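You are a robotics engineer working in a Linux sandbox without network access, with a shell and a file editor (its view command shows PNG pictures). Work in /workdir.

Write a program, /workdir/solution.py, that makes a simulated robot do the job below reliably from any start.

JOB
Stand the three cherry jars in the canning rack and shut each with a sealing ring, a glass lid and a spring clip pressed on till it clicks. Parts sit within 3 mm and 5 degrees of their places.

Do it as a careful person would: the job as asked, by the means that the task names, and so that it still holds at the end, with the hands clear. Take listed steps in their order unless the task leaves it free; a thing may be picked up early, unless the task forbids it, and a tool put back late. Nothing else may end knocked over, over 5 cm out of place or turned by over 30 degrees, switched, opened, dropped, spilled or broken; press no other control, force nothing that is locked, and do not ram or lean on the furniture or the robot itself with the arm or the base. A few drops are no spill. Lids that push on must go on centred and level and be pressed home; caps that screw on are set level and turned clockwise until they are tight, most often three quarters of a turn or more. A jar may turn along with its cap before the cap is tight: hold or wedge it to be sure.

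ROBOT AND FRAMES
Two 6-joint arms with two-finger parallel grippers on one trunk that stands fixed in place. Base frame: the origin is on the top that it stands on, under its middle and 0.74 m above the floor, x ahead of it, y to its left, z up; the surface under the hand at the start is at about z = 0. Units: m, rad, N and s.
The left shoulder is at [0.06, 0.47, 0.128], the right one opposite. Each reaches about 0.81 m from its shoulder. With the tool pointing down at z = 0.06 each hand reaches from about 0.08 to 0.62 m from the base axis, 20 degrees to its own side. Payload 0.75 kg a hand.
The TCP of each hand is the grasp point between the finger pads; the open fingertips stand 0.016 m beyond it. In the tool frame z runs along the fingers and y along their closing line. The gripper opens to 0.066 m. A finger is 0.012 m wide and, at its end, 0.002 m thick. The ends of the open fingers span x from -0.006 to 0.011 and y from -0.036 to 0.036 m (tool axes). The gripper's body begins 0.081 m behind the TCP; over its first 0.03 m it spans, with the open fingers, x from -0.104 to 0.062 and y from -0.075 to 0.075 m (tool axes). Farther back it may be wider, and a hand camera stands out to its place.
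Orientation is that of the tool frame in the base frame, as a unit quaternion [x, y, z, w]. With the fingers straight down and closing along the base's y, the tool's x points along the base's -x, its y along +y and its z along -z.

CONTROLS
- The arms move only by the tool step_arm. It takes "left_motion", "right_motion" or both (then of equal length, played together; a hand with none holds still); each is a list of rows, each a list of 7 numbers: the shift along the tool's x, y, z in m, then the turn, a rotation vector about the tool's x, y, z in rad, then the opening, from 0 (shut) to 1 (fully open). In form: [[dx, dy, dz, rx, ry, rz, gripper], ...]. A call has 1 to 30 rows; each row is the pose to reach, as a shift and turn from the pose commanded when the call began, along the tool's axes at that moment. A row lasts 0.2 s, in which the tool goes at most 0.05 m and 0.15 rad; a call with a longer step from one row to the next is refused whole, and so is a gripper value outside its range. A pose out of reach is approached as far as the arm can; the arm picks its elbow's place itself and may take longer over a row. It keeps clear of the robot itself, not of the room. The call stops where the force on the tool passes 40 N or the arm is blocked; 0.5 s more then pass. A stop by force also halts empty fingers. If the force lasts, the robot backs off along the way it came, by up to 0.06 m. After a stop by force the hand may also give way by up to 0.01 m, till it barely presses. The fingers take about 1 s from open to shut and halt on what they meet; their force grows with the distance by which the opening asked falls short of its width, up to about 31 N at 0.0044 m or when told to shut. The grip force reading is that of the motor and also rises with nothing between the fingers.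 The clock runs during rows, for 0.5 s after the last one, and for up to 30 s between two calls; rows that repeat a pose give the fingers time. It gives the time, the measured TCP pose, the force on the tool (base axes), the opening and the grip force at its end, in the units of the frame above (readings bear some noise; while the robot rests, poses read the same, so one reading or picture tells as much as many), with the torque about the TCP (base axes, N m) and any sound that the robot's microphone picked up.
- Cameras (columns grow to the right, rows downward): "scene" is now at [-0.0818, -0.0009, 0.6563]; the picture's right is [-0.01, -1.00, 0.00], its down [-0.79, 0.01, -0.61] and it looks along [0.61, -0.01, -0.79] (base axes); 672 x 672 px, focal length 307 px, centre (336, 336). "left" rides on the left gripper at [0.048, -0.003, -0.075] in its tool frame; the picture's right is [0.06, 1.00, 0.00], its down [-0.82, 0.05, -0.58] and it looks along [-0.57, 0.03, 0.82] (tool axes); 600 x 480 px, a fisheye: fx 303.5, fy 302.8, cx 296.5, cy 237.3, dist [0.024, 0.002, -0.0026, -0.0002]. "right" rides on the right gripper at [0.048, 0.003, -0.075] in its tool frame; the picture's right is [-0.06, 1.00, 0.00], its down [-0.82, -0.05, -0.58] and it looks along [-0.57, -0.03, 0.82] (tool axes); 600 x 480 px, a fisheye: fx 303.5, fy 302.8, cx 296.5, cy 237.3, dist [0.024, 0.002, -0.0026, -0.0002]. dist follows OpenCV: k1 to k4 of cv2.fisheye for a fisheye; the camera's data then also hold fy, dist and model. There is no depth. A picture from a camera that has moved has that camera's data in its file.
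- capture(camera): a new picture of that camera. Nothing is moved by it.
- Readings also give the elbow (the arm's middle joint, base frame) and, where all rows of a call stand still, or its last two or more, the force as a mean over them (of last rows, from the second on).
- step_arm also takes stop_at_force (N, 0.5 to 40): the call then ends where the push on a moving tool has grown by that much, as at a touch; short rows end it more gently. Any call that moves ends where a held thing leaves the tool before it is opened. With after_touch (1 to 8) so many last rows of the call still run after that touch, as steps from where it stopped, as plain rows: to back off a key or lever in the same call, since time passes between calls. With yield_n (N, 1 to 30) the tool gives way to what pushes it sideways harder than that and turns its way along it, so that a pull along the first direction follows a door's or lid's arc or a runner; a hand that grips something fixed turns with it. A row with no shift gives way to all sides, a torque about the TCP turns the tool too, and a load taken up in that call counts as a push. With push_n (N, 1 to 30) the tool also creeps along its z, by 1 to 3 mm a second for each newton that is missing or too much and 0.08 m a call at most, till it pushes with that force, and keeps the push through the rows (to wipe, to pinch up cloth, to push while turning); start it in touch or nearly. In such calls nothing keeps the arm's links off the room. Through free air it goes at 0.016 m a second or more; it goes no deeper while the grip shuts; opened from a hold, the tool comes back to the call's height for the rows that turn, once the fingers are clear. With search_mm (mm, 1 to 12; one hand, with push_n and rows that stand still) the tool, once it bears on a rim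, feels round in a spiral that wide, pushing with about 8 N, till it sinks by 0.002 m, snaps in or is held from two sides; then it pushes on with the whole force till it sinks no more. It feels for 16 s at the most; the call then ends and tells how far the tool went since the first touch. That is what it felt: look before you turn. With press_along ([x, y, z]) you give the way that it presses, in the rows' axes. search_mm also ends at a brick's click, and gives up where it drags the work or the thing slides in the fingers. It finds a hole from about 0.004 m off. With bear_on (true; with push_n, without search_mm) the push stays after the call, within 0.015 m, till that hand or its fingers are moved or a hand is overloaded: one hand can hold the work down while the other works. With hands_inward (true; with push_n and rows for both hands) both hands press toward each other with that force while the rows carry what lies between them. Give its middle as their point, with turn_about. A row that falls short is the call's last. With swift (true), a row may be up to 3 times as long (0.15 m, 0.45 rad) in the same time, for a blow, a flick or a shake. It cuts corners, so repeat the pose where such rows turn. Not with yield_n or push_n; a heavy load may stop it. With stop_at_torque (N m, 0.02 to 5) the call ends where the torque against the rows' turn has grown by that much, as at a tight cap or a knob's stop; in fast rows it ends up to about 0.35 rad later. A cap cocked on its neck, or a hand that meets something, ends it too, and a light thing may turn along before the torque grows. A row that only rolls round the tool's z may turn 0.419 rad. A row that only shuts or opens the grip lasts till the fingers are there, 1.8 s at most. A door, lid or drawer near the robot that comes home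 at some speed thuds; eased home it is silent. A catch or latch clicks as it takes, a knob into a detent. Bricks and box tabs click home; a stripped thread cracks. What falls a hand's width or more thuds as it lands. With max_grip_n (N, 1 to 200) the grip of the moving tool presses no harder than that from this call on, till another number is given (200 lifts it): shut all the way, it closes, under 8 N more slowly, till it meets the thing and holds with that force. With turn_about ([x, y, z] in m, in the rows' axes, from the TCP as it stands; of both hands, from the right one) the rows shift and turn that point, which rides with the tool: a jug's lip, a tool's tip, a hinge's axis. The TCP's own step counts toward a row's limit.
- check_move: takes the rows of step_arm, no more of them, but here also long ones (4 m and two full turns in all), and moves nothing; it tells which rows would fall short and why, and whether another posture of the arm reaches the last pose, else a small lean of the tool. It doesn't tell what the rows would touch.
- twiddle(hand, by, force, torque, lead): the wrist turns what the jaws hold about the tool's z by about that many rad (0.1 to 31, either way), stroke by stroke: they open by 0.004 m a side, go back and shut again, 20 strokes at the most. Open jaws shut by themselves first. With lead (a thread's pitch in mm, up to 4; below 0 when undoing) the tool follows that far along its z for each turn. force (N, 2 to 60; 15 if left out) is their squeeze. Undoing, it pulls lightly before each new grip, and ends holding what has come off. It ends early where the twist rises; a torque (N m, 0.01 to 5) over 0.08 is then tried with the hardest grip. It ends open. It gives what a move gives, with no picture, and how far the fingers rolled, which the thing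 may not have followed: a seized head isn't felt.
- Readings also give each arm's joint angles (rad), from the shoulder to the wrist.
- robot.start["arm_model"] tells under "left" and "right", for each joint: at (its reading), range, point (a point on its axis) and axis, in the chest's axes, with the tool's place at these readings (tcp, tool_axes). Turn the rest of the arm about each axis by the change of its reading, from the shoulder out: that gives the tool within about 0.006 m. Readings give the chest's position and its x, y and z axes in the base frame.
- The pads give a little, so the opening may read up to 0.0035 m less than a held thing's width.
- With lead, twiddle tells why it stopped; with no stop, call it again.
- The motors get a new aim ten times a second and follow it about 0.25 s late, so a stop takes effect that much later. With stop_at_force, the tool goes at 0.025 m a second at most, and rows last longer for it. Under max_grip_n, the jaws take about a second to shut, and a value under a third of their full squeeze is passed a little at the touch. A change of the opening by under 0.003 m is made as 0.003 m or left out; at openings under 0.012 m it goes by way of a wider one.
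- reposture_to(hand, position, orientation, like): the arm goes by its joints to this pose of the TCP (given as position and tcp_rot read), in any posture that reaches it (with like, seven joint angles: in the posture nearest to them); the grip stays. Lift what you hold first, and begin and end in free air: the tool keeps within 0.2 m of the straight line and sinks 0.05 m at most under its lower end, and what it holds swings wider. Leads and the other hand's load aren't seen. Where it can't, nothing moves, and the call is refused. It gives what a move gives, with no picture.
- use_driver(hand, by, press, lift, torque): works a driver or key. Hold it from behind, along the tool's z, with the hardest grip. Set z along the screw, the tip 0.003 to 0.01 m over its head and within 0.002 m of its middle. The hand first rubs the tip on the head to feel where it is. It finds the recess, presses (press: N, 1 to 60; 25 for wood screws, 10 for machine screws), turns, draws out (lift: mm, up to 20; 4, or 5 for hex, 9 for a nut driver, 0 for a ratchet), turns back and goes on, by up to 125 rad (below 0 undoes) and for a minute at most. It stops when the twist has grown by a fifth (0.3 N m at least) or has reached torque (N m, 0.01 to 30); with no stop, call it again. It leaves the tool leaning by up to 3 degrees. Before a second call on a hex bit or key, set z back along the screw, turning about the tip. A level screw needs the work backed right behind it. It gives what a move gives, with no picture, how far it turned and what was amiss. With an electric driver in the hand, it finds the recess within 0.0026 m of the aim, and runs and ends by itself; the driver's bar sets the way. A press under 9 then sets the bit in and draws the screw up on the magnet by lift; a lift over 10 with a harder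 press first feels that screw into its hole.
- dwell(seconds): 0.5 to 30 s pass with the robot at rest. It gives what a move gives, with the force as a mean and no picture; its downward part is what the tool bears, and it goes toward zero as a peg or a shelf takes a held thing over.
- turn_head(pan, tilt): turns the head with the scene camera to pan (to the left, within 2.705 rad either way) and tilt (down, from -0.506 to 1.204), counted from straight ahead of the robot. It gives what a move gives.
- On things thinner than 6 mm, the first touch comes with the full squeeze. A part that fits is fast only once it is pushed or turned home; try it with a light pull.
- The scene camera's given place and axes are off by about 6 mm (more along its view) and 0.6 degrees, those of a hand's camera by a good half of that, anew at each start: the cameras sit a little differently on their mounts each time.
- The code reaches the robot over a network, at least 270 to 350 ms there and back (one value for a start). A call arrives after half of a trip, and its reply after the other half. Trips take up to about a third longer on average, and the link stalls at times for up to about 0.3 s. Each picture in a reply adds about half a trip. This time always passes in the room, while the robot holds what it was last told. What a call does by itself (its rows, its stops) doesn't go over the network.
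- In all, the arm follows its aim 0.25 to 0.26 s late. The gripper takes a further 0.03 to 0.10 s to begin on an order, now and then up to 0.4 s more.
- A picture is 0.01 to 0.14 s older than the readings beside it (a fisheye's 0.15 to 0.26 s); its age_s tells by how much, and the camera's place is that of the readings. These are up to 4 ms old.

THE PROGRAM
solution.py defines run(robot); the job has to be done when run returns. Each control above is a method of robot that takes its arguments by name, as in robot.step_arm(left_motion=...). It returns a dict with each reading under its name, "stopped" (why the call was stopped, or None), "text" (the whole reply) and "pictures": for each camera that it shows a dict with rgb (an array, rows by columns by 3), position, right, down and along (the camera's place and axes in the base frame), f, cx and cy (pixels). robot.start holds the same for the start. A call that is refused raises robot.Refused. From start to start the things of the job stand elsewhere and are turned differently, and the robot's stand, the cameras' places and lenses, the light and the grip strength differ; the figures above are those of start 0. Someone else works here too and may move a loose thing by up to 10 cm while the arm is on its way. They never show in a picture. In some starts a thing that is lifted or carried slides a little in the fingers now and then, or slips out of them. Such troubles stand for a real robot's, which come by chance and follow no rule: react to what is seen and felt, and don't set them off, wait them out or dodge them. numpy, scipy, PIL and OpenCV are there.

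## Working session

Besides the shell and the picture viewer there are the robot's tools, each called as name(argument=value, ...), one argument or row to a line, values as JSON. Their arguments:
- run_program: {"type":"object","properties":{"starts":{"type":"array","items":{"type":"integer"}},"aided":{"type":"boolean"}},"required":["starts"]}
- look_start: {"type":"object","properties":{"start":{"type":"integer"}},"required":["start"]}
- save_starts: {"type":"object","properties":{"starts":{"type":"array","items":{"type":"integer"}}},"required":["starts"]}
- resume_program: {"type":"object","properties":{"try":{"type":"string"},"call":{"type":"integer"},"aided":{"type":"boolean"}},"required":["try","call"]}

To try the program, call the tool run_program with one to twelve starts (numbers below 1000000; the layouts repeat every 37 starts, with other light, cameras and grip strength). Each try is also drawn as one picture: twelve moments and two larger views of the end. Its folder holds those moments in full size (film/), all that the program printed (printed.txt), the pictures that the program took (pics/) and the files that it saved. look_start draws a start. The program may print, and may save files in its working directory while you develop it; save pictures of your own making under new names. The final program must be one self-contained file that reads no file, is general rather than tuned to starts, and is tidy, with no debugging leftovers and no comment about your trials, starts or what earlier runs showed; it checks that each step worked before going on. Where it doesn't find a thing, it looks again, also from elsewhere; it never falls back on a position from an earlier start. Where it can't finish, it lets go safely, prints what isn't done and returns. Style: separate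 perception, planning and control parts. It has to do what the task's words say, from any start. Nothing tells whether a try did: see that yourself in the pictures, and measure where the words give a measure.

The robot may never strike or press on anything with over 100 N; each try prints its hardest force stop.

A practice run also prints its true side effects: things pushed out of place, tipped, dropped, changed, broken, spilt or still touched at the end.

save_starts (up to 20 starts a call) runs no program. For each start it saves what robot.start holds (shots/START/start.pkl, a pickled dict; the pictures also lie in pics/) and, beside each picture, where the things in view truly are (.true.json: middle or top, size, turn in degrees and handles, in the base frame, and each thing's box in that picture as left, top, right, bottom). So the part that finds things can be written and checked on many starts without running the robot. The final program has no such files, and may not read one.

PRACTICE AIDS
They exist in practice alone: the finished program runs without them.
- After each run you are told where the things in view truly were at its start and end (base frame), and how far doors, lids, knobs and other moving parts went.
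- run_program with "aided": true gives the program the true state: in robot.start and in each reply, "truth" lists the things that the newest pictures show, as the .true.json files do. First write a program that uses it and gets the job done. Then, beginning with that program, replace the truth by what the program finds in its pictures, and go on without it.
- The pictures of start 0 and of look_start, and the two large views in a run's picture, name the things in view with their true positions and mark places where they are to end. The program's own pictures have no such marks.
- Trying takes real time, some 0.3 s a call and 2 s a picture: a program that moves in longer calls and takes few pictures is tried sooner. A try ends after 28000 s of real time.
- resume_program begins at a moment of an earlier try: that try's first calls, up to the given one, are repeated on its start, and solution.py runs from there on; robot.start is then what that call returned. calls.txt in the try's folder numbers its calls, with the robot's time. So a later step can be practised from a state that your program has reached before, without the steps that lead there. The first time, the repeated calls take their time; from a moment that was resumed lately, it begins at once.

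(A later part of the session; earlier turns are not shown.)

```bash
cd /workdir && cat dev/src/50_planning.py dev/src/55_handling.py
```

```text
# =====================================================================================
# Planning
# =====================================================================================

@dataclass
class Box:
    frame: np.ndarray
    half: tuple

    def distance(self, points):
        beyond = np.abs((points - self.frame[:3, 3]) @ self.frame[:3, :3]) - self.half
        return norm(np.maximum(beyond, 0), axis=-1) + np.minimum(beyond.max(-1), 0)


@dataclass
class Post:
    """An upright cylinder that stands on the table."""
    centre: np.ndarray
    radius: float
    top: float

    def distance(self, points):
        out = np.hypot(points[..., 0] - self.centre[0], points[..., 1] - self.centre[1]) - self.radius
        up = points[..., 2] - self.top
        return np.hypot(np.maximum(out, 0), np.maximum(up, 0)) + np.minimum(np.maximum(out, up), 0)


@dataclass
class Rod:
    start: np.ndarray
    end: np.ndarray
    radius: float

    def distance(self, points):
        along, offset = self.end - self.start, points - self.start
        share = np.clip((offset * along).sum(-1) / (along * along).sum(-1), 0, 1)
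        return norm(offset - share[..., None] * along, axis=-1) - self.radius


def box_points(low, high, spacing):
    """Points over the surface of a box."""
    lines = [np.linspace(a, b, int(np.ceil((b - a) / spacing)) + 1) for a, b in zip(low, high)]
    grid = np.stack(np.meshgrid(*lines), -1).reshape(-1, 3)
    return grid[(np.isclose(grid, low) | np.isclose(grid, high)).any(1)]


def drum_points(radius, low, high):
    return np.concatenate([radius * spokes(12) + height * Z
                           for height in np.linspace(low, high, int((high - low) / 0.03) + 2)])


FINGER_TIP = 0.016
TIP = np.array([0.003, 0.0, FINGER_TIP])
FULL_OPENING = 0.066
# Cross-sections of a finger: place along the tool's z, least and greatest x, thickness.
FINGER_SECTIONS = np.array([[-0.081, -0.02, 0.02, 0.03], [-0.052, -0.028, 0.029, 0.032],
                            [-0.04, -0.023, 0.023, 0.029], [-0.02, -0.014, 0.018, 0.02],
                            [0.0, -0.008, 0.013, 0.0095], [FINGER_TIP, -0.003, 0.009, 0.003]])
HAND_BODY = np.concatenate([box_points((-0.022, -0.078, -0.098), (0.022, 0.078, -0.075), 0.025),
                            box_points((-0.118, -0.024, -0.135), (-0.04, 0.024, -0.096), 0.025),
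                            box_points((0.042, -0.012, -0.092), (0.062, 0.012, -0.072), 0.02),
                            drum_points(0.04, -0.19, -0.1)])


def finger_points(width):
    points = []
    for z in (FINGER_TIP, 0.008, 0.0, -0.012, -0.026, -0.04, -0.052, -0.066):
        low, high, thick = (np.interp(z, FINGER_SECTIONS[:, 0], FINGER_SECTIONS[:, k]) for k in (1, 2, 3))
        points += [(x, sign * (width / 2 + y), z)
                   for x in (low, high) for y in (0.0, thick) for sign in (-1, 1)]
    return np.array(points)


def hand_points(width, load=None):
    """Points over the hand and its load, and the room that each is to be given."""
    points = np.concatenate([HAND_BODY, finger_points(width)])
    room = np.interp(points[:, 2], (-0.07, FINGER_TIP), (0.007, 0.0))
    if load is None:
        return points, room
    return np.r_[points, load], np.r_[room, np.zeros(len(load))]


def robot_fixtures(shoulders):
    """The head's pole and the feet of the arms."""
    shapes = [Post(np.zeros(3), 0.055, 0.12), Rod(0.1 * Z, np.array([-0.09, 0.0, 0.6]), 0.03)]
    for shoulder in shoulders:
        shapes += [Post(shoulder, 0.105, 0.02), Post(shoulder, 0.07, 0.16),
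                   Box(pose((shoulder[0] - 0.12, shoulder[1], 0.04)), (0.09, 0.06, 0.04))]
    return shapes


def arm_shapes(model, q):
    """An arm as an obstacle for the other."""
    (elbow, wrist, _), tool = model.nominal.chain(q), model.tool(q)
    return [Rod(model.nominal.shoulder, elbow, 0.07), Rod(elbow, wrist, 0.06),
            Rod(wrist, tool[:3, 3], 0.05), Box(tool @ pose((-0.02, 0, -0.08)), (0.1, 0.09, 0.065))]


class Planner:
    """Collision checks and paths for one arm with its fingers and load as they are."""

    JOINT_MARGIN = 0.12
    LEAST_ELBOW, LEAST_WRIST = 0.5, 0.25
    MOST_FOREARM_ROLL = 1.75
    LINK_RADIUS = 0.045

    def __init__(self, model, obstacles, width=FULL_OPENING, load=None):
        self.model, self.obstacles = model, obstacles
        self.points, self.room = hand_points(width, load)
        self.low = model.nominal.low + self.JOINT_MARGIN
        self.high = model.nominal.high - self.JOINT_MARGIN
        self.low[[2, 3, 4]] = self.LEAST_ELBOW, -self.MOST_FOREARM_ROLL, self.LEAST_WRIST
        self.high[3] = self.MOST_FOREARM_ROLL

    def allowed(self, q):
        return bool(np.all((q >= self.low) & (q <= self.high)))

    def posture(self, tool):
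        """Joint angles for a tool pose in the usual posture, or None."""
        return next((q for q in self.model.solutions(tool) if self.allowed(q)), None)

    def clearance(self, path):
        """The least gap to anything, for each set of joint angles."""
        path = np.atleast_2d(path)
        elbow, wrist, _ = self.model.nominal.chain(path)
        tools = self.model.tool(path)
        hand = self.points @ tools[:, :3, :3].transpose(0, 2, 1) + tools[:, None, :3, 3]
        shares = np.linspace(0, 1.05, 8)[:, None]
        forearm = elbow[:, None] + shares * (wrist - elbow)[:, None]
        upper_arm = Rod(self.model.nominal.shoulder, elbow[:, None], self.LINK_RADIUS)
        gaps = (np.minimum(hand[..., 2] + 0.002, upper_arm.distance(hand)) - self.room).min(1)
        for shape in self.obstacles:
            gaps = np.minimum(gaps, shape.distance(forearm).min(1) - self.LINK_RADIUS)
            near = shape.distance(tools[:, :3, 3] - 0.07 * tools[:, :3, 2]) < gaps + 0.2
            if near.any():
                gaps[near] = np.minimum(gaps[near], (shape.distance(hand[near]) - self.room).min(1))
        return gaps

    def line(self, q, goal):
        """Joint angles along the straight line from the tool's pose at q to goal, or None."""
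        start = self.model.tool(q)
        count = int(max(norm(goal[:3, 3] - start[:3, 3]) / 0.008,
                        norm(to_rotvec(inv(start) @ goal)) / 0.05)) + 1
        path = [q]
        for share in np.arange(1, count + 1) / count:
            tool = blend(start, goal, share)
            if not self.model.solutions(tool):
                return None
            path.append(self.model.solve(tool, path[-1]))
        path = np.array(path)
        slack = self.JOINT_MARGIN / 2
        return path if np.all((path > self.low - slack) & (path < self.high + slack)) else None

    def _free(self, first, second, margin):
        steps = np.abs(second - first) / (0.03, 0.03, 0.04, 0.08, 0.08, 0.15)
        return self.clearance(np.linspace(first, second, int(steps.max()) + 2)).min() > margin

    def route(self, start, goal, margin=0.025):
        """Corners of a free path in joint space."""
        margin = min(margin, self.clearance([start, goal]).min() - 0.002)
        random = np.random.default_rng(0)
        reached, corners = [[start], [goal]], [start, goal]
        for attempt in range(400):
            if all(self._free(a, b, margin) for a, b in zip(corners, corners[1:])):
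                return self._shorten(corners, margin)
            mix = start + random.uniform() * (goal - start)
            spread = min(1.0, 0.1 + attempt / 60)
            via = np.clip(mix + spread * (random.normal(size=6) * (0.5, 0.4, 0.4, 0.4, 0.4, 0.6)
                                          - (0, 0.5, 0.1, 0, -0.3, 0)), self.low, self.high)
            links = [next((k for k in range(min(len(side), 5))
                           if self._free(side[k], via, margin) and (k == 0 or side[k] is not via)), None)
                     for side in reached]
            if None not in links:
                ahead, behind = (side[:1] + side[k:k + 1] * (k > 0) for side, k in zip(reached, links))
                corners = ahead + [via] + behind[::-1]
            for side, k in zip(reached, links):
                if k == 0:
                    side.insert(1, via)
        raise Trouble("no free way for the arm")

    def _shorten(self, corners, margin):
        for k in range(1, len(corners) - 1):
            for _ in range(4):
                straighter = (corners[k - 1] + 4 * corners[k] + corners[k + 1]) / 6
                if self._free(corners[k - 1], straighter, margin) and \
                        self._free(straighter, corners[k + 1], margin):
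                    corners[k] = straighter
        return np.array(corners)

    def best(self, tools, near, margin, costs=None):
        """Of some tool poses the cheapest that is in reach and clear: (index, joint angles)."""
        options = []
        for k, tool in enumerate(tools):
            q = self.posture(tool)
            if q is not None:
                options.append((travel(near, q) + strain(q) + (0 if costs is None else costs[k]), k, q))
        for _, k, q in sorted(options, key=lambda option: option[0]):
            if self.clearance(q)[0] > margin:
                return k, q
        return None, None


def travel(first, second):
    """A rough price of moving between two sets of joint angles."""
    return float(np.abs(second - first) @ (0.3, 0.3, 0.2, 0.15, 0.1, 0.1))


SIGHT = unit(np.array([-0.25, 0.0, 1.0]))


def viewing_pose(model, target, distance, azimuth, slant, roll):
    """A tool pose that shows target clear of the fingers, seen slanted towards azimuth."""
    level = turn(1, -np.arctan2(SIGHT[0], SIGHT[2]))
    axes = tool_axes(azimuth, slant) @ turn(2, roll) @ level
    return pose(target - axes @ (model.mount[:3, 3] + distance * SIGHT), axes)


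def plan_view(planner, q, target, distance, seen_from=(), slant=0.35):
    """Joint angles for a clear look at target, about that slanted and unlike earlier looks."""
    options = []
    for tilt, azimuth in itertools.product((0.1, 0.35, 0.6, 0.85), np.arange(12) * np.pi / 6):
        back = np.cos(tilt) * Z - np.sin(tilt) * heading(azimuth)
        sight = target + np.linspace(0.035, distance, 20)[:, None] * back
        hidden = sum(shape.distance(sight).min() < 0.012 for shape in planner.obstacles)
        alike = sum(max(0.0, 0.75 - angle_between(back, eye - target)) for eye in seen_from)
        options += [(viewing_pose(planner.model, target, distance, azimuth, tilt, roll),
                     abs(tilt - slant) + 2.0 * hidden + 3.0 * alike) for roll in np.arange(8) * np.pi / 4]
    tools, costs = zip(*options)
    return planner.best(tools, q, 0.025, costs)[1]


def pinch_pose(point, azimuth, lean):
    """The tool pose with the middle of the fingertips at point and a level closing line."""
    axes = tool_axes(azimuth, lean)
    return pose(point - axes @ TIP, axes)


HULLS = {"jar": drum_points(JAR_RADIUS, 0.0, JAR_HEIGHT),
         "ring": np.r_[drum_points(RING_OUTER, 0.0, RING_HEIGHT), [TAB_END * X]],
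         "lid": np.r_[drum_points(LID_RADIUS, LID_PLUG, LID_HEIGHT), 0.017 * spokes(12)],
         "clip": np.r_[CLIP_LINE - CLIP_HALF * Y, CLIP_LINE + CLIP_HALF * Y]}
SYMMETRY = {"jar": 24, "ring": 1, "lid": 24, "clip": 2}


def about_z(count):
    return [flat_pose(0, 0, 0, angle) for angle in np.arange(count) * 2 * np.pi / count]


def thing_shape(thing):
    hull = HULLS[thing.kind]
    if thing.kind != "clip" and thing.frame[2, 2] > 0.99:
        return Post(thing.position, JAR_RADIUS + 0.001, thing.position[2] + hull[:, 2].max())
    low, high = hull.min(0), hull.max(0)
    return Box(thing.frame @ pose((low + high) / 2), (high - low) / 2)


def rack_shapes(rack):
    shapes = [Post(rack[:3, 3], RACK_RADIUS, PLATE_TOP)]
    shapes += [Post(cup, CUP_RADIUS, CUP_TOP) for cup in apply(rack, CUPS)]
    return shapes + [Box(rack @ flat_pose(*HANDLE_OUT * heading(angle), angle),
                         (0.005, HANDLE_HALF, HANDLE_TOP)) for angle in HANDLES]


@dataclass
class Grasp:
    """A way to hold a thing: the tool in the thing's frame, and what the fingers do."""
    tool: np.ndarray
    cost: float
    opening: float
    width: float
    force: float


def clip_grasps():
    """By the hump at any slant, or by a leg of a clip that lies on its side."""
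    grasps = []
    for lean in rad([0, 15, -15, -30, -40, -45, -50, -70, -90, 90]):
        tip = (0.0, 0.003 * np.sin(lean), 0.0022 + 0.0055 * abs(np.sin(lean)))
        grasps.append(Grasp(pinch_pose(tip, rad(90), lean), 0.1 * abs(lean), 0.034, 0.0235, 200))
    for side, roll in itertools.product((-1, 1), (0, np.pi)):
        tool = pinch_pose((side * 0.0294, -0.002, -0.011), rad(90), rad(-90))
        grasps.append(Grasp(tool @ pose(TIP) @ flat_pose(0, 0, 0, roll) @ pose(-TIP), 0.5, 0.013, 0.001, 200))
    return grasps


LEANS = rad([0, 12, -12, 22, -22, 31, -31, 39, -39, 46])
GRASPS = {"jar": [Grasp(pinch_pose(0.055 * Z, 0.0, lean), 0.0, FULL_OPENING, 0.054, 200)
                  for lean in LEANS],
          "ring": [Grasp(pinch_pose((0.0345, 0.0, -0.0005), 0.0, lean), 0.0, 0.022, 0.0093, 18)
                   for lean in LEANS],
          "lid": [Grasp(pinch_pose(0.011 * Z, 0.0, lean), 0.0, FULL_OPENING, 0.0545, 18)
                  for lean in LEANS],
          "clip": clip_grasps()}
# How far above its place a thing, or above a thing the hand, is clear of it.
HEADROOM = {"jar": 0.04, "ring": 0.025, "lid": 0.025, "clip": 0.04}


def strain(q):
    """A price for postures that are stretched, twisted or near the straight wrist."""
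    return (0.6 * max(0.0, 1.1 - q[2]) + 0.05 * q[3] ** 2 + 0.5 * max(0.0, 0.6 - q[4])
            + 0.2 * max(0.0, abs(q[5]) - 2.4))


def best_landing(planner, tools, rise, costs=None):
    """Of tool poses that are entered from rise away, the cheapest: (cost, index)."""
    options = []
    for k, tool in enumerate(tools):
        q = planner.posture(tool)
        above = None if q is None else planner.posture(shifted(tool, rise))
        if above is not None and np.abs(above - q).max() < 0.7:
            options.append((k, q, (q + above) / 2, above))
    if not options:
        return np.inf, None
    gaps = planner.clearance([q for option in options for q in option[1:]]).reshape(-1, 3).min(1)
    return min((strain(q) + 0.3 * angle_between(tools[k][:3, 2], -Z) ** 2 + 25 * max(0.0, 0.008 - gap) + (0 if costs is None else costs[k])
                if gap > 0.0005 else np.inf, k) for (k, q, _, _), gap in zip(options, gaps))


@dataclass
class Move:
    """Picking a thing up and putting it down with one arm."""
    cost: float = np.inf
    side: str = None
    grasp: Grasp = None
    hold: np.ndarray = None
    goal: np.ndarray = None


def plan_picks(model, obstacles, thing):
    """For each grasp that works, its cost, the grasp and the tool in the thing's frame."""
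    picks = []
    for grasp in GRASPS[thing.kind]:
        holds = [spin @ grasp.tool for spin in about_z(SYMMETRY[thing.kind])]
        cost, k = best_landing(Planner(model, obstacles, grasp.opening),
                               [thing.frame @ hold for hold in holds], HEADROOM[thing.kind] * thing.up)
        if np.isfinite(cost):
            picks.append((cost + grasp.cost, grasp, holds[k]))
    return sorted(picks, key=lambda pick: pick[0])


def plan_move(models, thing, goals, at_pick, at_place, costs=None):
    """The cheapest move of a thing to one of some goals, given the obstacles at either end."""
    best = Move()
    for side, model in models.items():
        for cost, grasp, hold in plan_picks(model, at_pick, thing):
            if cost < best.cost:
                more, k = best_landing(Planner(model, at_place, grasp.opening),
                                       [goal @ hold for goal in goals], HEADROOM[thing.kind] * Z, costs)
                if cost + more < best.cost:
                    best = Move(cost + more, side, grasp, hold, goals[k])
    return best
```

```bash
cd /workdir && cat dev/src/60_control.py dev/harness.py dev/exp_common.py dev/lib.py dev/mk.sh dev/build.py
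```

```text
# =====================================================================================
# Control
# =====================================================================================

class Arm:
    """Drives one arm, allowing for the sag and the friction of its soft joints."""

    STIFFNESS = np.array([140.0, 270.0, 240.0, 56.0, 108.0, 10.4])
    SAG = np.array([0.0, 0.0026, 0.002, 0.015, 0.012, 0.0])
    FRICTION = np.array([0.002, 0.006, 0.005, 0.0035, 0.0035, 0.0035])
    LOAD_FRICTION = np.array([0.0, 0.0011, 0.0004, 0.0, 0.002, 0.0])
    LEAST_MOVE = np.array([0.003, 0.002, 0.002, 0.001, 0.001, 0.002])
    ROW_SHIFT, ROW_TURN, MOST_ROWS = 0.048, 0.145, 30

    def __init__(self, robot, side):
        self.robot, self.side = robot, side
        self.model = ArmModel(robot.start, side)
        self.nominal = self.model.nominal
        self.opening = FULL_OPENING
        self.payload = 0.0
        self.heard = []
        self._read(robot.start)
        self.aim = None

    @property
    def tool(self):
        return self.model.tool(self.q)

    def _read(self, reply):
        """Take the joint angles that best agree with all the readings."""
        nominal, side = self.nominal, self.side
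        coarse = np.array(reply[side + "_joint angles"])[nominal.JOINTS] * nominal.sign
        axes = Rotation.from_quat(reply[side + "_tcp_rot"]).as_matrix()

        def misfit(q):
            elbow, _, tool = nominal.chain(q)
            twist = tool[:3, :3].T @ axes
            return np.r_[(tool[:3, 3] - reply[side + "_position"]) / 1e-4,
                         (twist - twist.T)[[2, 0, 1], [1, 2, 0]] / 1.4e-3,
                         (elbow - reply[side + "_elbow"]) / 3e-4, (q - coarse) / 6e-4]

        value, slope = slopes(misfit, coarse, np.full(6, 1e-5))
        self.q = coarse - np.linalg.lstsq(slope, value, rcond=None)[0]
        self.width = reply[side + "_gripper_width"]
        self.reply = reply
        self.heard += [reply["heard"]] if reply.get("heard") else []

    def _balanced(self, q):
        """The joint command that just bears the weight of arm and payload at q."""
        own = self.nominal.gravity(q)
        return q - self.SAG * own - (self.nominal.gravity(q, self.payload) - own) / self.STIFFNESS

    def _commands(self, path):
        """Joint commands that lead through a path, each joint pulled on by its friction."""
        going, last, commands = np.zeros(6), self.q, []
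        idle = np.abs(np.subtract(path, self.q)).max(0) < self.LEAST_MOVE
        for q in path:
            going, last = np.clip(going + (q - last) / self.LEAST_MOVE, -1, 1), q
            friction = self.FRICTION + self.LOAD_FRICTION * np.abs(self.nominal.gravity(q, self.payload))
            commands.append(np.where(idle, self._balanced(self.q), self._balanced(q) + going * friction))
        return np.array(commands)

    def take_over(self):
        """Give the arm a known aim where it stands."""
        command = self._balanced(self.q)
        self.aim = self.nominal.forward(command)
        self._read(self.robot.reposture_to(
            hand=self.side, position=self.aim[:3, 3].tolist(),
            orientation=Rotation.from_matrix(self.aim[:3, :3]).as_quat().tolist(),
            like=np.insert(command * self.nominal.sign, 2, 0.0).tolist()))

    def _send(self, aims, **options):
        """Play aims of the tool as rows, with rows between them where they lie far apart."""
        rows, last = [], self.aim
        for aim in aims:
            count = int(max(norm(aim[:3, 3] - last[:3, 3]) / self.ROW_SHIFT,
                            norm(to_rotvec(inv(last) @ aim)) / self.ROW_TURN)) + 1
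            rows += [blend(last, aim, (k + 1) / count) for k in range(count)]
            last = aim
        for first in range(0, len(rows), self.MOST_ROWS):
            chunk = rows[first:first + self.MOST_ROWS]
            steps = inv(self.aim) @ np.array(chunk)
            motion = np.c_[steps[:, :3, 3], to_rotvec(steps), np.full(len(chunk), self.opening / FULL_OPENING)]
            reply = self.robot.step_arm(**{self.side + "_motion": motion.tolist()}, **options)
            self._read(reply)
            self.aim = chunk[-1]
            if reply["stopped"]:
                self.take_over()
                raise Trouble(f"the {self.side} arm was stopped: {reply['stopped']}")

    def play(self, path, bias=0.0):
        """Go through joint angles, one set a row."""
        self._send(self.nominal.forward(self._commands(path) + bias))

    def timed(self, corners, pace):
        """Rows along a path in joint space that start and end gently; pace is in metres a row."""
        dense = np.concatenate([corners[:1]] + [
            np.linspace(a, b, int(np.abs(b - a).max() / 0.04) + 2)[1:] for a, b in zip(corners, corners[1:])])
        tools = self.nominal.forward(dense)
        lengths = np.maximum(norm(np.diff(tools[:, :3, 3], axis=0), axis=1),
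                             norm(to_rotvec(inv(tools[:-1]) @ tools[1:]), axis=1) / 3.2)
        along = np.r_[0, np.cumsum(lengths + 1e-9)]
        count = max(2, int(np.ceil(along[-1] / pace)) + 1)
        speeds = np.minimum(1, np.minimum(np.arange(count) + 0.7, count - np.arange(count) - 0.3) / 1.7)
        marks = along[-1] * np.cumsum(speeds) / speeds.sum()
        return np.transpose([np.interp(marks, along, joint) for joint in dense.T])

    def travel(self, corners, pace=0.04):
        """Follow a path through free air."""
        self.play(self.timed(np.asarray(corners), pace))
        if norm(self.tool[:3, 3] - self.model.tool(corners[-1])[:3, 3]) > 0.02:
            self.take_over()
            raise Trouble(f"the {self.side} arm fell short of its goal")

    def straight(self, start, goal, pace):
        """Joint angles, one set a row, along a straight line between two tool poses."""
        length = max(norm(goal[:3, 3] - start[:3, 3]), norm(to_rotvec(inv(start) @ goal)) / 3.2)
        count = max(1, int(np.ceil(length / pace - 1e-6)))
        return [self.model.solve(blend(start, goal, (k + 1) / count), self.q) for k in range(count)]

    def shift(self, step, pace=0.006):
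        """Move the tool along a straight line without turning it."""
        path = self.straight(self.tool, shifted(self.tool, step), pace)
        self.play(path + path[-1:] * 2)

    def miss(self, goal, point):
        """How far a point of the hand is from where it would be with the tool at goal."""
        return apply(self.tool, point) - apply(goal, point)

    def settle(self, goal, point, within=0.001, back=0.012 * Z):
        """Come down onto a pose in free air, again and again till a point of the hand is there."""
        q, bias = self.model.solve(goal, self.q), np.zeros(6)
        for _ in range(5):
            above = shifted(goal, back)
            self.play(self.straight(self.tool, above, 0.012) + self.straight(above, goal, 0.004) + [q] * 2, bias)
            miss = self.miss(goal, point)
            if abs(miss[2]) < within and norm(miss) < 0.003 and norm(to_rotvec(inv(goal) @ self.tool)) < 0.02:
                break
            bias += 0.7 * np.clip(q - self.q, -0.02, 0.02) * (0, 1, 1, 0, 1, 0)
        return self.trim(goal, point)

    def trim(self, goal, point, within=0.0004):
        """Take out a small level miss with the wrist alone, whose friction is least."""
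        bias = np.zeros(6)
        for _ in range(5):
            miss = self.miss(goal, point)
            if norm(miss[:2]) < within:
                break
            levers = self.nominal.levers(self.q, apply(self.nominal.forward(self.q), point))[3:]
            slope = np.r_[levers[:, :2].T, 0.03 * self.nominal.axes(self.q)[1][3:].T]
            q = self.q + np.r_[0, 0, 0, np.linalg.lstsq(slope, np.r_[-miss[:2], 0, 0, 0], rcond=None)[0]]
            self.play([q] * 3, bias)
            bias = 0.5 * (q - self.q) * (0, 0, 0, 1, 1, 1)
        return self.miss(goal, point)

    def rest(self, rows=2, **options):
        """Aim at where the arm stands, so that no joint is left straining against its friction."""
        self._send([self.nominal.forward(self._balanced(self.q))] * rows, **options)

    def grip(self, width, force=200):
        """Set the opening and wait for the fingers."""
        self.opening = float(np.clip(width, 0.0, FULL_OPENING))
        self.rest(3, max_grip_n=force)

    def press(self, force):
        """Push down with the fingertips on what they touch; tells whether anything was heard to snap."""
        levers = self.nominal.levers(self.q, apply(self.nominal.forward(self.q), TIP))
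        self._send([self.nominal.forward(self._balanced(self.q) - force * levers[:, 2] / self.STIFFNESS)] * 4)

    def look(self):
        """A picture of the hand's camera with the arm at rest."""
        self.rest()
        view = View(self.robot.capture(camera=self.side)["pictures"][self.side], self.model.camera(self.q))
        view.tool, view.width = self.tool, self.width
        fingers = np.r_[finger_points(self.width), [(-0.06, y, -0.06) for y in (-0.08, 0.08)]]
        for side in (-1, 1):
            view.hide(apply(view.tool, fingers[fingers[:, 1] * side >= 0]))
        view.clear[view.clear.shape[0] * 5 // 6:] = 0.0
        return view
# ---- dev harness
import pickle, time, traceback, sys
np.set_printoptions(precision=4,suppress=True,linewidth=200)
deg=np.degrees
class Spy:
    def __init__(s,robot):
        s._r=robot; s.start=robot.start; s.Refused=robot.Refused; s.log=[]; s.truth=robot.start.get('truth'); s.n=0; s.clock=0
    def __getattr__(s,k):
        if k.startswith('__'): raise AttributeError(k)
        def call(**kw):
            d=getattr(s._r,k)(**kw); s.n+=1; s.clock=d.get('clock',s.clock)
            if d.get('truth'): s.truth=d['truth']
            if k!='capture': s.log.append((s.n,k,kw,{a:b for a,b in d.items() if a not in('truth','pictures')}))
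            return d
        return call
    def __reduce__(s): return (dict,())
VIEWS=[]
def keep(tag,view,**kw):
    d=dict(vars(view)); d['rgb']=d['rgb'].astype(np.uint8); d={k:v for k,v in d.items() if not(isinstance(v,np.ndarray) and v.size>1000 and k!='rgb')}
    VIEWS.append(dict(tag=tag,view=d,truth=SPY.truth,n=SPY.n,**kw)); return view
def things(name,truth=None): return [t for t in (truth or SPY.truth) if t['name']==name]
def all_truth():
    SPY.capture(camera='scene'); return SPY.truth
class _P(pickle.Pickler):
    def reducer_override(s,o):
        if isinstance(o,type) and globals().get(o.__name__) is o and o.__module__==__name__: return (eval,('__import__("sys")._cls["%s"]'%o.__name__,))
        return NotImplemented
sys._cls=globals()
def checkpoint(name,obj):
    with open(f'ck_{name}.pkl','wb') as f: _P(f).dump((SPY.n,obj))
    print('CHECKPOINT',name,'call',SPY.n,'t',SPY.clock)
def restore(path):
    n,obj=pickle.load(open(path,'rb')); SPY.n=n; return obj
def dev_run(fn):
    def run(robot):
        global SPY
        SPY=Spy(robot); t=time.time()
        try: fn(SPY)
        except Exception: traceback.print_exc(file=sys.stdout)
        finally:
            pickle.dump(dict(log=SPY.log,views=VIEWS),open('log.pkl','wb'))
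            print('calls',SPY.n,'real',round(time.time()-t),'cpu',round(time.process_time()))
    return run
def truth_obstacles(truth,skip=None):
    out=[]
    for t in truth:
        c=np.array(t['centre']);n=t['name'];F=flat_pose(*c,rad(t['yaw']))
        if skip is not None and norm(c[:2]-skip[:2])<.012 and n not in('canning rack','ring board','clip board'): continue
        if n=='canning rack':
            out+=rack_shapes(flat_pose(c[0],c[1],0,rad(t['yaw'])))
        elif 'jar' in n or 'lid' in n: out.append(Post(c,.029,t['foot_top_z'][1]))
        elif n=='leaflet': out.append(Box(F,np.array(t['size'])/2))
        elif 'pot' in n: out+=[Post(c,.123,.17),Box(F,(.157,.04,.085))]
        elif n=='ring board': out.append(Box(flat_pose(c[0],c[1],0,rad(t['yaw'])),(.135,.105,.008)))
        elif n=='clip board': out+=[Box(flat_pose(c[0],c[1],0,rad(t['yaw'])),(.135,.04,.008))]+[Box(F@pose(k*X),(.025,.013,.019)) for k in (-.09,0,.09)]
    return out
class Rig:
    def __init__(s,robot):
        s.robot=robot; s.arms={k:Arm(robot,k) for k in SIDES}; s.truth=robot.start['truth']
        if not any('pot' in t['name'] for t in s.truth): s.truth=s.truth+[dict(name='pot',centre=[.628,.48,.085],yaw=0)]
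    def planner(s,arm,skip=None,load=None):
        other=s.arms['left' if arm.side=='right' else 'right']
        return Planner(arm.model,truth_obstacles(s.truth,skip)+robot_fixtures([a.nominal.shoulder for a in s.arms.values()])+arm_shapes(other.model,other.q),arm.opening,load)
    def go(s,arm,q,**kw):
        if q.shape==(4,4): q=s.planner(arm).posture(q)
        arm.travel(s.planner(arm,**kw).route(arm.q,q))
    def park(s,arm):
        sh=arm.nominal.shoulder; az=np.sign(sh[1])*.5
        s.go(arm,pose(sh*[1,1,0]+.22*heading(az)+.28*Z,tool_axes(az)))
    def calibrate(s,n=9):
        t=things('canning rack',s.truth)[0]
        s.cal=Calibration({k:a.model for k,a in s.arms.items()},flat_pose(*t['centre'][:2],0,rad(t['yaw'])))
        s.cal.spread[-3:]=[.0003,.0003,.01]
        rng=np.random.default_rng(0)
        for a in s.arms.values(): a.take_over()
        for a in s.arms.values(): s.park(a)
        for a in s.arms.values():
            pl=s.planner(a);c=s.cal.rack[:3,3];az=bearing(c-a.nominal.shoulder);Q=[]
            while len(Q)<60:
                q=pl.posture(viewing_pose(a.model,c,rng.uniform(.19,.34),az+rng.uniform(-1.8,1.8),rng.uniform(0,.85),rng.uniform(-np.pi,np.pi)))
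                if q is not None and pl.clearance(q)[0]>.06: Q.append(q)
            v=View(s.robot.start['pictures'][a.side],np.eye(4));out=[]
            for k in range(n):
                q=max(Q,key=lambda q:s.cal.gain(a.side,q,v)-1.*travel(a.q,q))
                s.go(a,q);v=keep('cal',a.look(),q=a.q,side=a.side)
                m=match_holes(v,s.cal.rack,*((.04,.125,.09) if k<2 else (.02,.05,.03)))
                if m is None: print('no match');Q=[x for x in Q if x is not q];continue
                e=(m[2]-v.camera)[:3,3]*1e3
                f=s.cal.add(a.side,a.q,v,m[0],m[1]);out.append(round(float(norm(e)),1))
            print(a.side,out,round(f,2))
            s.park(a)
        s.cal.sightings=[]
    def view(s,arm,target,dist,az,slant,tag,margin=.02,**kw):
        pl=s.planner(arm)
        k,q=pl.best([viewing_pose(arm.model,target,dist,az,slant,r) for r in np.arange(0,6.28,.26)],arm.q,margin)
        if q is None: print('no view',tag,az,slant);return
        s.go(arm,q);return keep(tag,arm.look(),target=target,**kw)
def tr(name,near,cam='scene'):
    SPY.capture(camera=cam);T=things(name)
    if not T: return None
    t=min(T,key=lambda t:norm(np.array(t['centre'])-near));return t
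def show(label,arm,name):
    tip=apply(arm.tool,TIP);t=tr(name,tip,arm.side)
    print(label,'tip',(tip*1e3).round(1),'w %.1f gf %.1f'%(arm.width*1e3,arm.reply[arm.side+'_grasp_force']),'F',arm.reply[arm.side+'_wrist_force'],'|',t and (t['centre'],t['yaw'],t['tilt'],t['foot_top_z']))
def choose(rig,arm,poses,skip=None,margin=-1):
    k,q=rig.planner(arm,skip).best(poses,arm.q,margin);return poses[k]
def watch(rig,arm,p,tag):
    other=rig.arms['left' if arm.side=='right' else 'right'];keep(tag,other.look(),target=p)
def resume(robot,path):
    rig=restore('/workdir/runs/'+path);rig.robot=robot
    for a in rig.arms.values(): a.robot=robot
    return rig,rig.arms['left'],rig.arms['right']
KIND={'open cherry jar':'jar','sealing ring':'ring','glass lid':'lid','spring clip':'clip'}
def as_thing(t):
    k=KIND[t['name']];c=np.array(t['centre']);y=rad(t['yaw'])
    if k=='clip': return Thing(k,pose(c,turn(2,y)@turn(0,rad(t['tilt'])))@pose(.0065*Z))
    if k=='ring': return Thing(k,flat_pose(*c[:2],t['foot_top_z'][0],y+np.pi/2)@pose(-.0045*X))
    return Thing(k,flat_pose(*c[:2],t['foot_top_z'][0],0))
def obst(rig,skip):
    return truth_obstacles(rig.truth,skip)+robot_fixtures([a.nominal.shoulder for a in rig.arms.values()])
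def pick(rig,th,goals,sides=SIDES,name=None):
    m=plan_move({k:rig.arms[k].model for k in sides},th,goals,obst(rig,th.position),obst(rig,goals[0][:3,3]))
    A=rig.arms[m.side];G=th.frame@m.hold;print('move',m.side,round(m.cost,2),'tool z pick',G[:3,2],'place',(m.goal@m.hold)[:3,2])
    A.grip(m.grasp.opening);rig.go(A,shifted(G,.04*th.up),skip=th.position);n=SPY.n;print(A.settle(shifted(G,.012*th.up)),SPY.n-n);A.slide(G,.004,2)
    A.grip(0,m.grasp.force);print('miss',A.miss(G,TIP));H=inv(A.tool)@th.frame;show('grip',A,name);keep('grip',A.look(),target=th.position)
    A.slide(shifted(G,.04*Z),.006,2);show('lifted',A,name);keep('held',A.look(),target=(A.tool@H)[:3,3])
    return A,m,H
import sys,pickle,glob,json
sys.path.insert(0,'/workdir/dev')
exec(''.join(open(f).read() for f in sorted(glob.glob('/workdir/dev/src/*.py'))))
from mont import mont
np.set_printoptions(precision=4,suppress=True,linewidth=200)
deg=np.degrees
def load(run):
    d=pickle.load(open(glob.glob(f'/workdir/runs/{run}*/log.pkl')[0],'rb'))
    for v in d['views']:
        w=View.__new__(View); vars(w).update(v['view']); w.rgb=w.rgb.astype(np.float32); v['view']=w
    return d
def bgr(v): return np.ascontiguousarray(np.clip(v.rgb,0,255).astype(np.uint8)[...,::-1])
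def crop(v,p,half=100,s=2,draw=None,gain=1):
    c=v.project(np.array(p)); M=np.array([[s,0,-s*(c[0]-half)],[0,s,-s*(c[1]-half)]])
    im=cv2.warpAffine(np.clip(bgr(v)*float(gain),0,255).astype(np.uint8),M,(int(2*half*s),int(2*half*s)),flags=cv2.INTER_CUBIC)
    for pts,col in (draw or []):
        px=v.project(pts).reshape(-1,2)@M[:,:2].T+M[:,2]
        for x in px:
            if np.all(np.abs(x)<5000): cv2.circle(im,tuple(np.rint(x*8).astype(int).tolist()),6,col,-1,cv2.LINE_AA,3)
    return im
exec(open('/workdir/dev/harness.py').read());exec(open('/workdir/dev/exp_common.py').read())
class SPY: n=0
DATA=sorted(glob.glob('/workdir/runs/02[45]_start*'),key=lambda p:int(p.split('start')[1]))
def data(p):
    d=load(p.split('/')[-1]+'/../'+p.split('/')[-1]) if 0 else pickle.load(open(p+'/log.pkl','rb'))
    for v in d['views']:
        w=View.__new__(View); vars(w).update(v['view']); w.rgb=w.rgb.astype(np.float32); v['view']=w
    d.update(pickle.load(open(p+'/world.pkl','rb')));d['start']=int(p.split('start')[1]);return d
def prep(w):
    w.fields={};w.clear=np.ones(w.rgb.shape[:2],np.float32)
    if hasattr(w,'tool'):
        P=finger_points(w.width)
        for s in(-1,1): w.hide(apply(w.tool,P[P[:,1]*s>=0]))
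        w.clear[400:]=0
    return w
def marks(kind,frame,w,col=(255,0,255)): 
    L=LOOKS[kind];return (shown_marks(L,frame,w)[0],col)
def true_frame(t):
    n=t['name'];c=t['centre'];y=rad(t['yaw'])
    if n in KIND: return as_thing(t).frame
    if n=='leaflet': return flat_pose(*c[:2],0,y+np.pi/2)@pose(-.0965*X)
    return flat_pose(*c[:2],0,y)
#!/bin/sh
# usage: mk.sh experiment.py
cd /workdir && cat dev/exp_common.py $1 > dev/e.py && python3 dev/build.py dev/e.py && python3 -m py_compile solution.py
import sys,glob
src=''.join(open(f).read() for f in sorted(glob.glob('/workdir/dev/src/*.py')))
open('/workdir/dev/sol.py','w').write(src)
if len(sys.argv)>1:
    src+='\n\n'+open('/workdir/dev/harness.py').read()+'\n'+open(sys.argv[1]).read()
open('/workdir/solution.py','w').write(src)
```

View /workdir/start0/pics/000_scene.png

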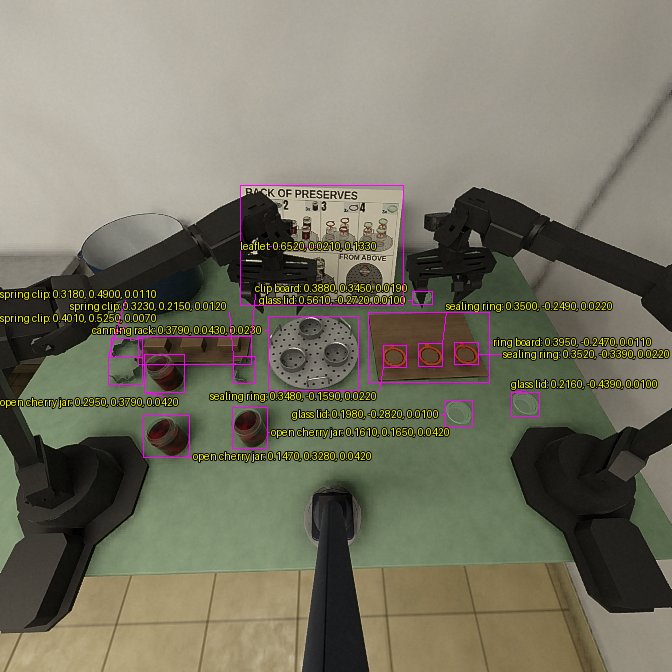

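```bash
cd /workdir && cat dev/x8.py dev/x9.py dev/x10.py dev/x11.py; cat dev/p1.py dev/p3.py dev/p4.py; cat dev/list.py; python3 dev/list.py 0 5
```

```text
@dev_run
def run(robot):
    rig,th,goals=restore('/workdir/runs/020_start0/ck_staged.pkl');rig.robot=robot
    for a in rig.arms.values(): a.robot=robot
    L,R=rig.arms['left'],rig.arms['right'];name='spring clip';cup=np.array([.3425,.0925,0.01])
    known=set(L.reply)
    L.take_over()
    t=tr(name,th.position);print(t['centre'],t['yaw'],t['tilt'],t['foot_top_z'])
    th=as_thing(t);th.frame=th.frame@pose(-.0005*Z)
    if th.position[2]>.009 or norm(th.position[:2]-(.2,.14))>.02: print('clip elsewhere');return
    GRASPS['clip']=[Grasp(pinch_pose((0,-.0015,-.011),rad(90),rad(l)),0,.066,.06,200) for l in(-40,-45,-50)]
    A,m,H=pick(rig,th,goals,['left'],name);P=m.goal@inv(H)
    rig.go(L,shifted(P,.06*Z),load=apply(H,HULLS['clip']));n=SPY.n;print(L.settle(shifted(P,.03*Z),H[:3,3]),SPY.n-n);show('over',L,name);keep('on',L.look(),target=cup+.1*Z);watch(rig,L,cup+.1*Z,'w1')
    for h in (.008,.002):
        L.slide(shifted(P,h*Z),.003,2);print(h,(L.miss(P,H[:3,3])[0]*1e3).round(1));show('  ',L,name)
    L.grip(.066);L.slide(shifted(P,.04*Z),.006,2);show('released',L,name);keep('rel',L.look(),target=cup+.1*Z)
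    L.grip(0,10)
    top=cup+(SEATS['clip']+.016)*Z
    G=choose(rig,L,[pinch_pose(top,a,0) for a in np.arange(12)*np.pi/6])
    rig.go(L,shifted(G,.03*Z));print(L.settle(shifted(G,.008*Z)));L.slide(shifted(G,-.002*Z),.003,2);show('touch',L,name)
    checkpoint('touch',(rig,G))
    for f in (6,12,16,20,24,28,32,36):
        try:
            tip=apply(L.nominal.forward(L.q),TIP)
            L._send([L.nominal.forward(L._balanced(L.q)+L.nominal.levers(L.q,tip)@(-f*Z)/L.STIFFNESS)]*4)
        except Trouble as e: print(e);break
        print(f,[l for l in L.reply['text'].splitlines() if l.split(':')[0] not in known and 'allow' not in l],set(L.reply)-known);show('  ',L,name)
    L.take_over();L.slide(shifted(G,.04*Z),.006,2);show('released',L,name);keep('rel',L.look(),target=cup+.1*Z);watch(rig,L,cup+.1*Z,'w3')
    print([(t['name'],t['centre'],t['tilt'],t['foot_top_z']) for t in SPY.truth if norm(np.array(t['centre'][:2])-cup[:2])<.02])
@dev_run
def run(robot):
    rig,th,goals=restore('/workdir/runs/020_start0/ck_staged.pkl');rig.robot=robot
    for a in rig.arms.values(): a.robot=robot
    L,R=rig.arms['left'],rig.arms['right'];name='spring clip'
    L.take_over()
    t=tr(name,th.position)
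    first=True
    for lean,y,h,force in [(-45,-1,7,10),(-45,-1,9,10),(-45,-1,11,10),(-45,-1,13,10),(-45,-1,5,10),(-45,-1,7,200),(-45,-1,9,200),(-45,-1,11,200),(-45,-1,13,200),(-45,2,9,18),(-45,-1,9,18),(-45,-1,9,6)]:
        th=as_thing(t);th.frame=th.frame@pose(-.0005*Z)
        if th.position[2]>.009 or norm(th.position[:2]-(.2,.14))>.05: print('clip elsewhere',t);return
        Gs=[th.frame@s@pinch_pose((0,y*1e-3,h*1e-3),rad(90),rad(lean)) for s in about_z(2)];G=min(Gs,key=lambda g:g[2,2])
        L.grip(.036)
        if first: rig.go(L,shifted(G,.04*Z),skip=th.position);first=False
        L.settle(shifted(G,.015*Z));L.slide(G,.004,2);t0=tr(name,th.position,'left');e=(inv(th.frame)@L.tool@np.r_[TIP,1])[:3]*1e3
        L.grip(0,force);w0=L.width;H=inv(L.tool)@th.frame
        L.slide(shifted(G,.03*Z),.006,2);w1=L.width;robot.dwell(seconds=5);keep('held',L.look(),target=(L.tool@H)[:3,3]);t1=min(things(name),key=lambda t:norm(np.array(t['centre'])-th.position))
        print(lean,y,h,force,'tip in clip',e.round(1),'pushed',((np.array(t0['centre'])-t['centre'])*1e3).round(),'w %.1f %.1f %.1f'%(w0*1e3,w1*1e3,L.width*1e3),'gf',L.reply['left_grasp_force'],'held',((np.array(t1['centre'])-t['centre'])*1e3).round(),t1['yaw']-t['yaw'],t1['tilt'],t1['foot_top_z'])
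        L.slide(shifted(G,.0005*Z),.005,2);L.grip(.036);L.slide(shifted(G,.03*Z));t=tr(name,th.position,'left')
@dev_run
def run(robot):
    rig=Rig(robot);L,R=rig.arms['left'],rig.arms['right']
    for a in (L,R): a.take_over()
    for a in (L,R): rig.park(a)
    T={}
    def scene(pan,tilt):
        robot.turn_head(pan=pan,tilt=tilt);p=robot.capture(camera='scene')['pictures']['scene'];keep('scene',View(p,given_camera(p)),pan=pan)
        for t in SPY.truth: T[(t['name'],tuple(t['centre']))]=t
    for pan in (.5,-.5,0): scene(pan,.95)
    rig.truth=list(T.values())
    if not any('pot' in t['name'] for t in rig.truth): print('no pot')
    rig.calibrate(7)
    for a,sg in((L,1),(R,-1)):
        for x,y in ((.2,.53),(.43,.52),(.43,.28),(.18,.28),(.18,.04)):
            p=np.array([x,sg*y,0]);q=plan_view(rig.planner(a),a.q,p,.3,slant=0)
            if q is None: print('no survey view',p);continue
            rig.go(a,q);keep('survey',a.look(),target=p,side=a.side)
            for t in SPY.truth: T[(t['name'],tuple(t['centre']))]=t
        rig.truth=list(T.values())
        todo=[t for t in rig.truth if t['name'] in KIND and (KIND[t['name']] in('jar','clip'))==(a is L)]
        n={}
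        for t in todo:
            k=KIND[t['name']];n[k]=n.get(k,0)+1
            if k in('jar','ring') and n[k]>1: continue
            p=np.array(t['centre']);p[2]=t['foot_top_z'][1];eyes=[]
            for j in range(2):
                q=plan_view(rig.planner(a),a.q,p,.17,eyes)
                if q is None: print('no view',k,p);break
                rig.go(a,q);v=keep(k,a.look(),target=p,side=a.side,thing=t);eyes.append(v.eye)
        rig.park(a)
    pickle.dump(dict(truth=rig.truth,rack=rig.cal.rack,errors={k:a.model.errors for k,a in rig.arms.items()}),open('world.pkl','wb'))
@dev_run
def run(robot):
    rig=Rig(robot);L,R=rig.arms['left'],rig.arms['right']
    for a in (L,R): a.take_over()
    for a in (L,R): rig.park(a)
    A=L
    for p,lean,az,flip in [((.44,0,.125),.45,0,0),((.44,0,.125),.45,0,1),((.40,-.12,.125),.72,0,0),((.35,.05,.125),0,1,0),((.35,.05,.125),.8,.9,1),((.2,.15,.125),0,2,0),((.25,.38,.125),0,1.5,0),((.35,.05,.125),.8,-.9,1)]:
        a=bearing(np.array(p)-A.nominal.shoulder)+az;G=pinch_pose(p,a+np.pi*flip,-lean if flip else lean)
        pl=rig.planner(A);q=pl.posture(shifted(G,.04*Z))
        if q is None or pl.posture(G) is None: print('unreachable');continue
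        for rep in range(2):
            rig.go(A,q+rep*.03);rig.go(A,q);n=SPY.n
            m=A.settle(G,TIP,.0015);k=SPY.n-n;tw=deg(norm(to_rotvec(inv(G)@A.tool)));A.rest();m1=A.miss(G,TIP)
            A.shift(-.008*Z,.003);m2=A.miss(shifted(G,-.008*Z),TIP)
            print('q',q[2:5].round(1),'calls',k,(m*1e3).round(1),'tw %.1f'%tw,'rest',((m1-m)*1e3).round(1),'sunk',(m2*1e3).round(1))
            A.shift(.03*Z)
from lib import *
import time
N={'rack':'canning rack','ring board':'ring board','clip board':'clip board','pot':'canning pot','leaflet':'leaflet'}
plan=Plan((0,-.75),(.85,.75),.004)
for p in DATA:
    d=data(p);T={t['name']:t for t in d['truth']};w=prep(d['views'][2]['view']);s='%2d'%d['start'];t0=time.time()
    for k,n in N.items():
        L=LOOKS[k];c=scan(L,w,plan,2);f=fit(L,c[0][1],[w],np.array([.02,.02,0,0,0,.1]),.006)
        s+=' | %s %.2f/%.2f r%.2f'%(k[:4],c[0][0],c[1][0],rating(L,f,[w]))
        if n in T:
            G=true_frame(T[n]);s+=' e%2.0f a%2.0f'%(norm((f-G)[:2,3])*1e3,deg(wrap(bearing(f[:,0])-bearing(G[:,0]),2*np.pi/3 if k=='rack' else np.pi))*(k!='pot'))
    print(s,round(time.time()-t0,1))
from lib import *
NAME={v:k for k,v in KIND.items()}
k=sys.argv[1];ims=[]
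def tile(V,fr,label):
    g=best_views(V,fr[:3,3],3);row=[]
    for w in g[:2]: row.append(crop(w,fr[:3,3],50,1.5,[marks(k,fr,w)] if label[0]!='M' else None))
    while len(row)<2: row.append(np.zeros((150,150,3),np.uint8))
    im=np.hstack(row);cv2.putText(im,label,(2,12),0,.45,(0,255,255));return im
for p in DATA:
    d=data(p);S=[v for v in d['views'] if v['tag']=='survey'];V=[prep(v['view']) for v in S];P=[Plan.around(v['target'],.2,.0015) for v in S]
    F=find(k,V,P,3);T=[true_frame(t) for t in d['truth'] if t['name']==NAME[k]]
    for f in F[:4]:
        if min(norm((f.frame-G)[:2,3]) for G in T)>.02 and f.score>float(sys.argv[2]): ims.append(tile(V,f.frame,'F %d %.2f z%.0f t%.0f'%(d['start'],f.score,f.position[2]*1e3,deg(np.arccos(f.up[2])))))
    for G in T:
        if min(norm((f.frame-G)[:2,3]) if f.score>float(sys.argv[2])*.8 else 1 for f in F)>.02: ims.append(tile(V,G,'M %d %s'%(d['start'],G[:2,3].round(2))))
mont(ims[:24],4,f'v/{k}.png')
from lib import *
k=sys.argv[1];ims=[];E=[]
rng=np.random.default_rng(1)
for p in DATA:
    d=data(p);S=[v for v in d['views'] if v['tag']==k];s='%2d'%d['start']
    for a,b in zip(S[::2],S[1::2]):
        V=[prep(a['view']),prep(b['view'])];t=a['thing'];G=true_frame(t);L=LOOKS[k]
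        h=scan(L,V[0],Plan.around(G[:2,3],.08,.001),1)[0][1]
        f=place(k,h,V,.002,9 if L.tilt else 5);f2=place(k,f.frame,V,.001,1)
        c=apply(f2.frame,{'clip':-.0065*Z,'lid':.0095*Z,'jar':.0425*Z,'ring':.0045*X+.0015*Z}[k]);e=(c-t['centre'])*1e3
        tilt=deg(np.arccos(f2.up[2]));E.append(e)
        s+=' | %.2f %4.1f %4.1f %4.1f t%2.0f/%2.0f'%(f2.score,*e,tilt,t['tilt'] if k!='clip' else (t['foot_top_z'][1]-t['foot_top_z'][0])*1e3-14)
        if k in('ring','clip'): s+=' y%.0f'%deg(wrap(bearing(f2.frame[:,0])-bearing(G[:,0]),np.pi))
        ims.append((f2.score,np.hstack([crop(w,t['centre'],75,1,[marks(k,f2.frame,w)]) for w in V])))
    print(s)
print(k,'mean',np.mean(E,0).round(2),'std',np.std(E,0).round(2))
mont([i for s,i in sorted(ims,key=lambda x:x[0])][:8],4,f'v/{k}.png')
import json,sys,pickle
for s in map(int,sys.argv[1:]):
    th={}
    for c in ['scene','left','right']:
        for t in json.load(open(f'shots/{s}/pics/000_{c}.true.json'))['things']:
            th[(t['name'],tuple(t['centre']))]=t
    st=pickle.load(open(f'shots/{s}/start.pkl','rb'))
    print('start',s,st['head pan, tilt'],st['left_position'],st['right_position'])
    for k in sorted(th):
        t=th[k]
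        print('   ',t['name'],t['centre'],t['yaw'],t['tilt'],t['foot_top_z'],{a:b for a,b in t.items() if a not in('name','centre','yaw','tilt','foot_top_z','box','size')} or '')
start 0 [-0.012, 0.915] [0.3385, 0.0988, 0.2137] [0.3524, -0.2218, 0.2143]
    canning rack [0.379, 0.043, 0.023] -82.0 0 [0.0, 0.045] 
    clip board [0.388, 0.345, 0.019] -90.0 0 [0.0, 0.038] 
    glass lid [0.198, -0.282, 0.01] 170.0 0 [0.0, 0.019] 
    glass lid [0.216, -0.439, 0.01] -70.0 0 [0.0, 0.019] 
    glass lid [0.561, -0.272, 0.01] -164.0 0 [0.0, 0.019] 
    leaflet [0.652, 0.021, 0.133] -94.0 0 [0.0, 0.265] 
    open cherry jar [0.147, 0.328, 0.042] 149.0 0 [0.0, 0.085] 
    open cherry jar [0.161, 0.165, 0.042] 170.0 0 [0.0, 0.085] 
    open cherry jar [0.295, 0.379, 0.042] -119.0 0 [0.0, 0.085] 
    ring board [0.395, -0.247, 0.011] -89.0 0 [0.0, 0.022] 
    sealing ring [0.348, -0.159, 0.022] -89.0 0 [0.02, 0.023] 
    sealing ring [0.35, -0.249, 0.022] -89.0 0 [0.02, 0.023] 
    sealing ring [0.352, -0.339, 0.022] -89.0 0 [0.02, 0.023] 
    spring clip [0.318, 0.49, 0.011] -45.0 99 [-0.002, 0.024] 
    spring clip [0.323, 0.215, 0.012] 167.0 91 [-0.001, 0.024] 
    spring clip [0.401, 0.525, 0.007] 107.0 90 [0.0, 0.014] 
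start 5 [-0.082, 1.063] [0.2885, -0.0081, 0.2131] [0.3089, -0.3316, 0.251]
    canning rack [0.388, -0.098, 0.023] 165.0 0 [0.0, 0.045] 
    clip board [0.422, 0.209, 0.019] -102.0 0 [0.0, 0.038] 
    glass lid [0.125, -0.275, 0.01] 14.0 0 [0.0, 0.019] 
    glass lid [0.434, -0.45, 0.016] -15.0 24 [-0.007, 0.038] 
    glass lid [0.479, -0.356, 0.01] 168.0 0 [0.0, 0.019] 
    leaflet [0.659, -0.103, 0.133] -91.0 0 [0.0, 0.265] 
    open cherry jar [0.13, -0.026, 0.042] -78.0 0 [0.0, 0.085] 
    open cherry jar [0.147, 0.296, 0.042] 7.0 0 [0.0, 0.085] 
    open cherry jar [0.165, 0.124, 0.042] 170.0 0 [0.0, 0.085] 
    ring board [0.323, -0.395, 0.011] -90.0 0 [0.0, 0.022] 
    sealing ring [0.278, -0.485, 0.022] -90.0 0 [0.02, 0.023] 
    sealing ring [0.278, -0.395, 0.022] -90.0 0 [0.02, 0.023] 
    sealing ring [0.278, -0.305, 0.022] -90.0 0 [0.02, 0.023] 
    spring clip [0.294, 0.08, 0.007] 41.0 90 [0.0, 0.014] 
    spring clip [0.383, 0.319, 0.011] 72.0 78 [0.0, 0.022] 
    spring clip [0.384, 0.24, 0.013] -146.0 91 [-0.001, 0.027] 
```

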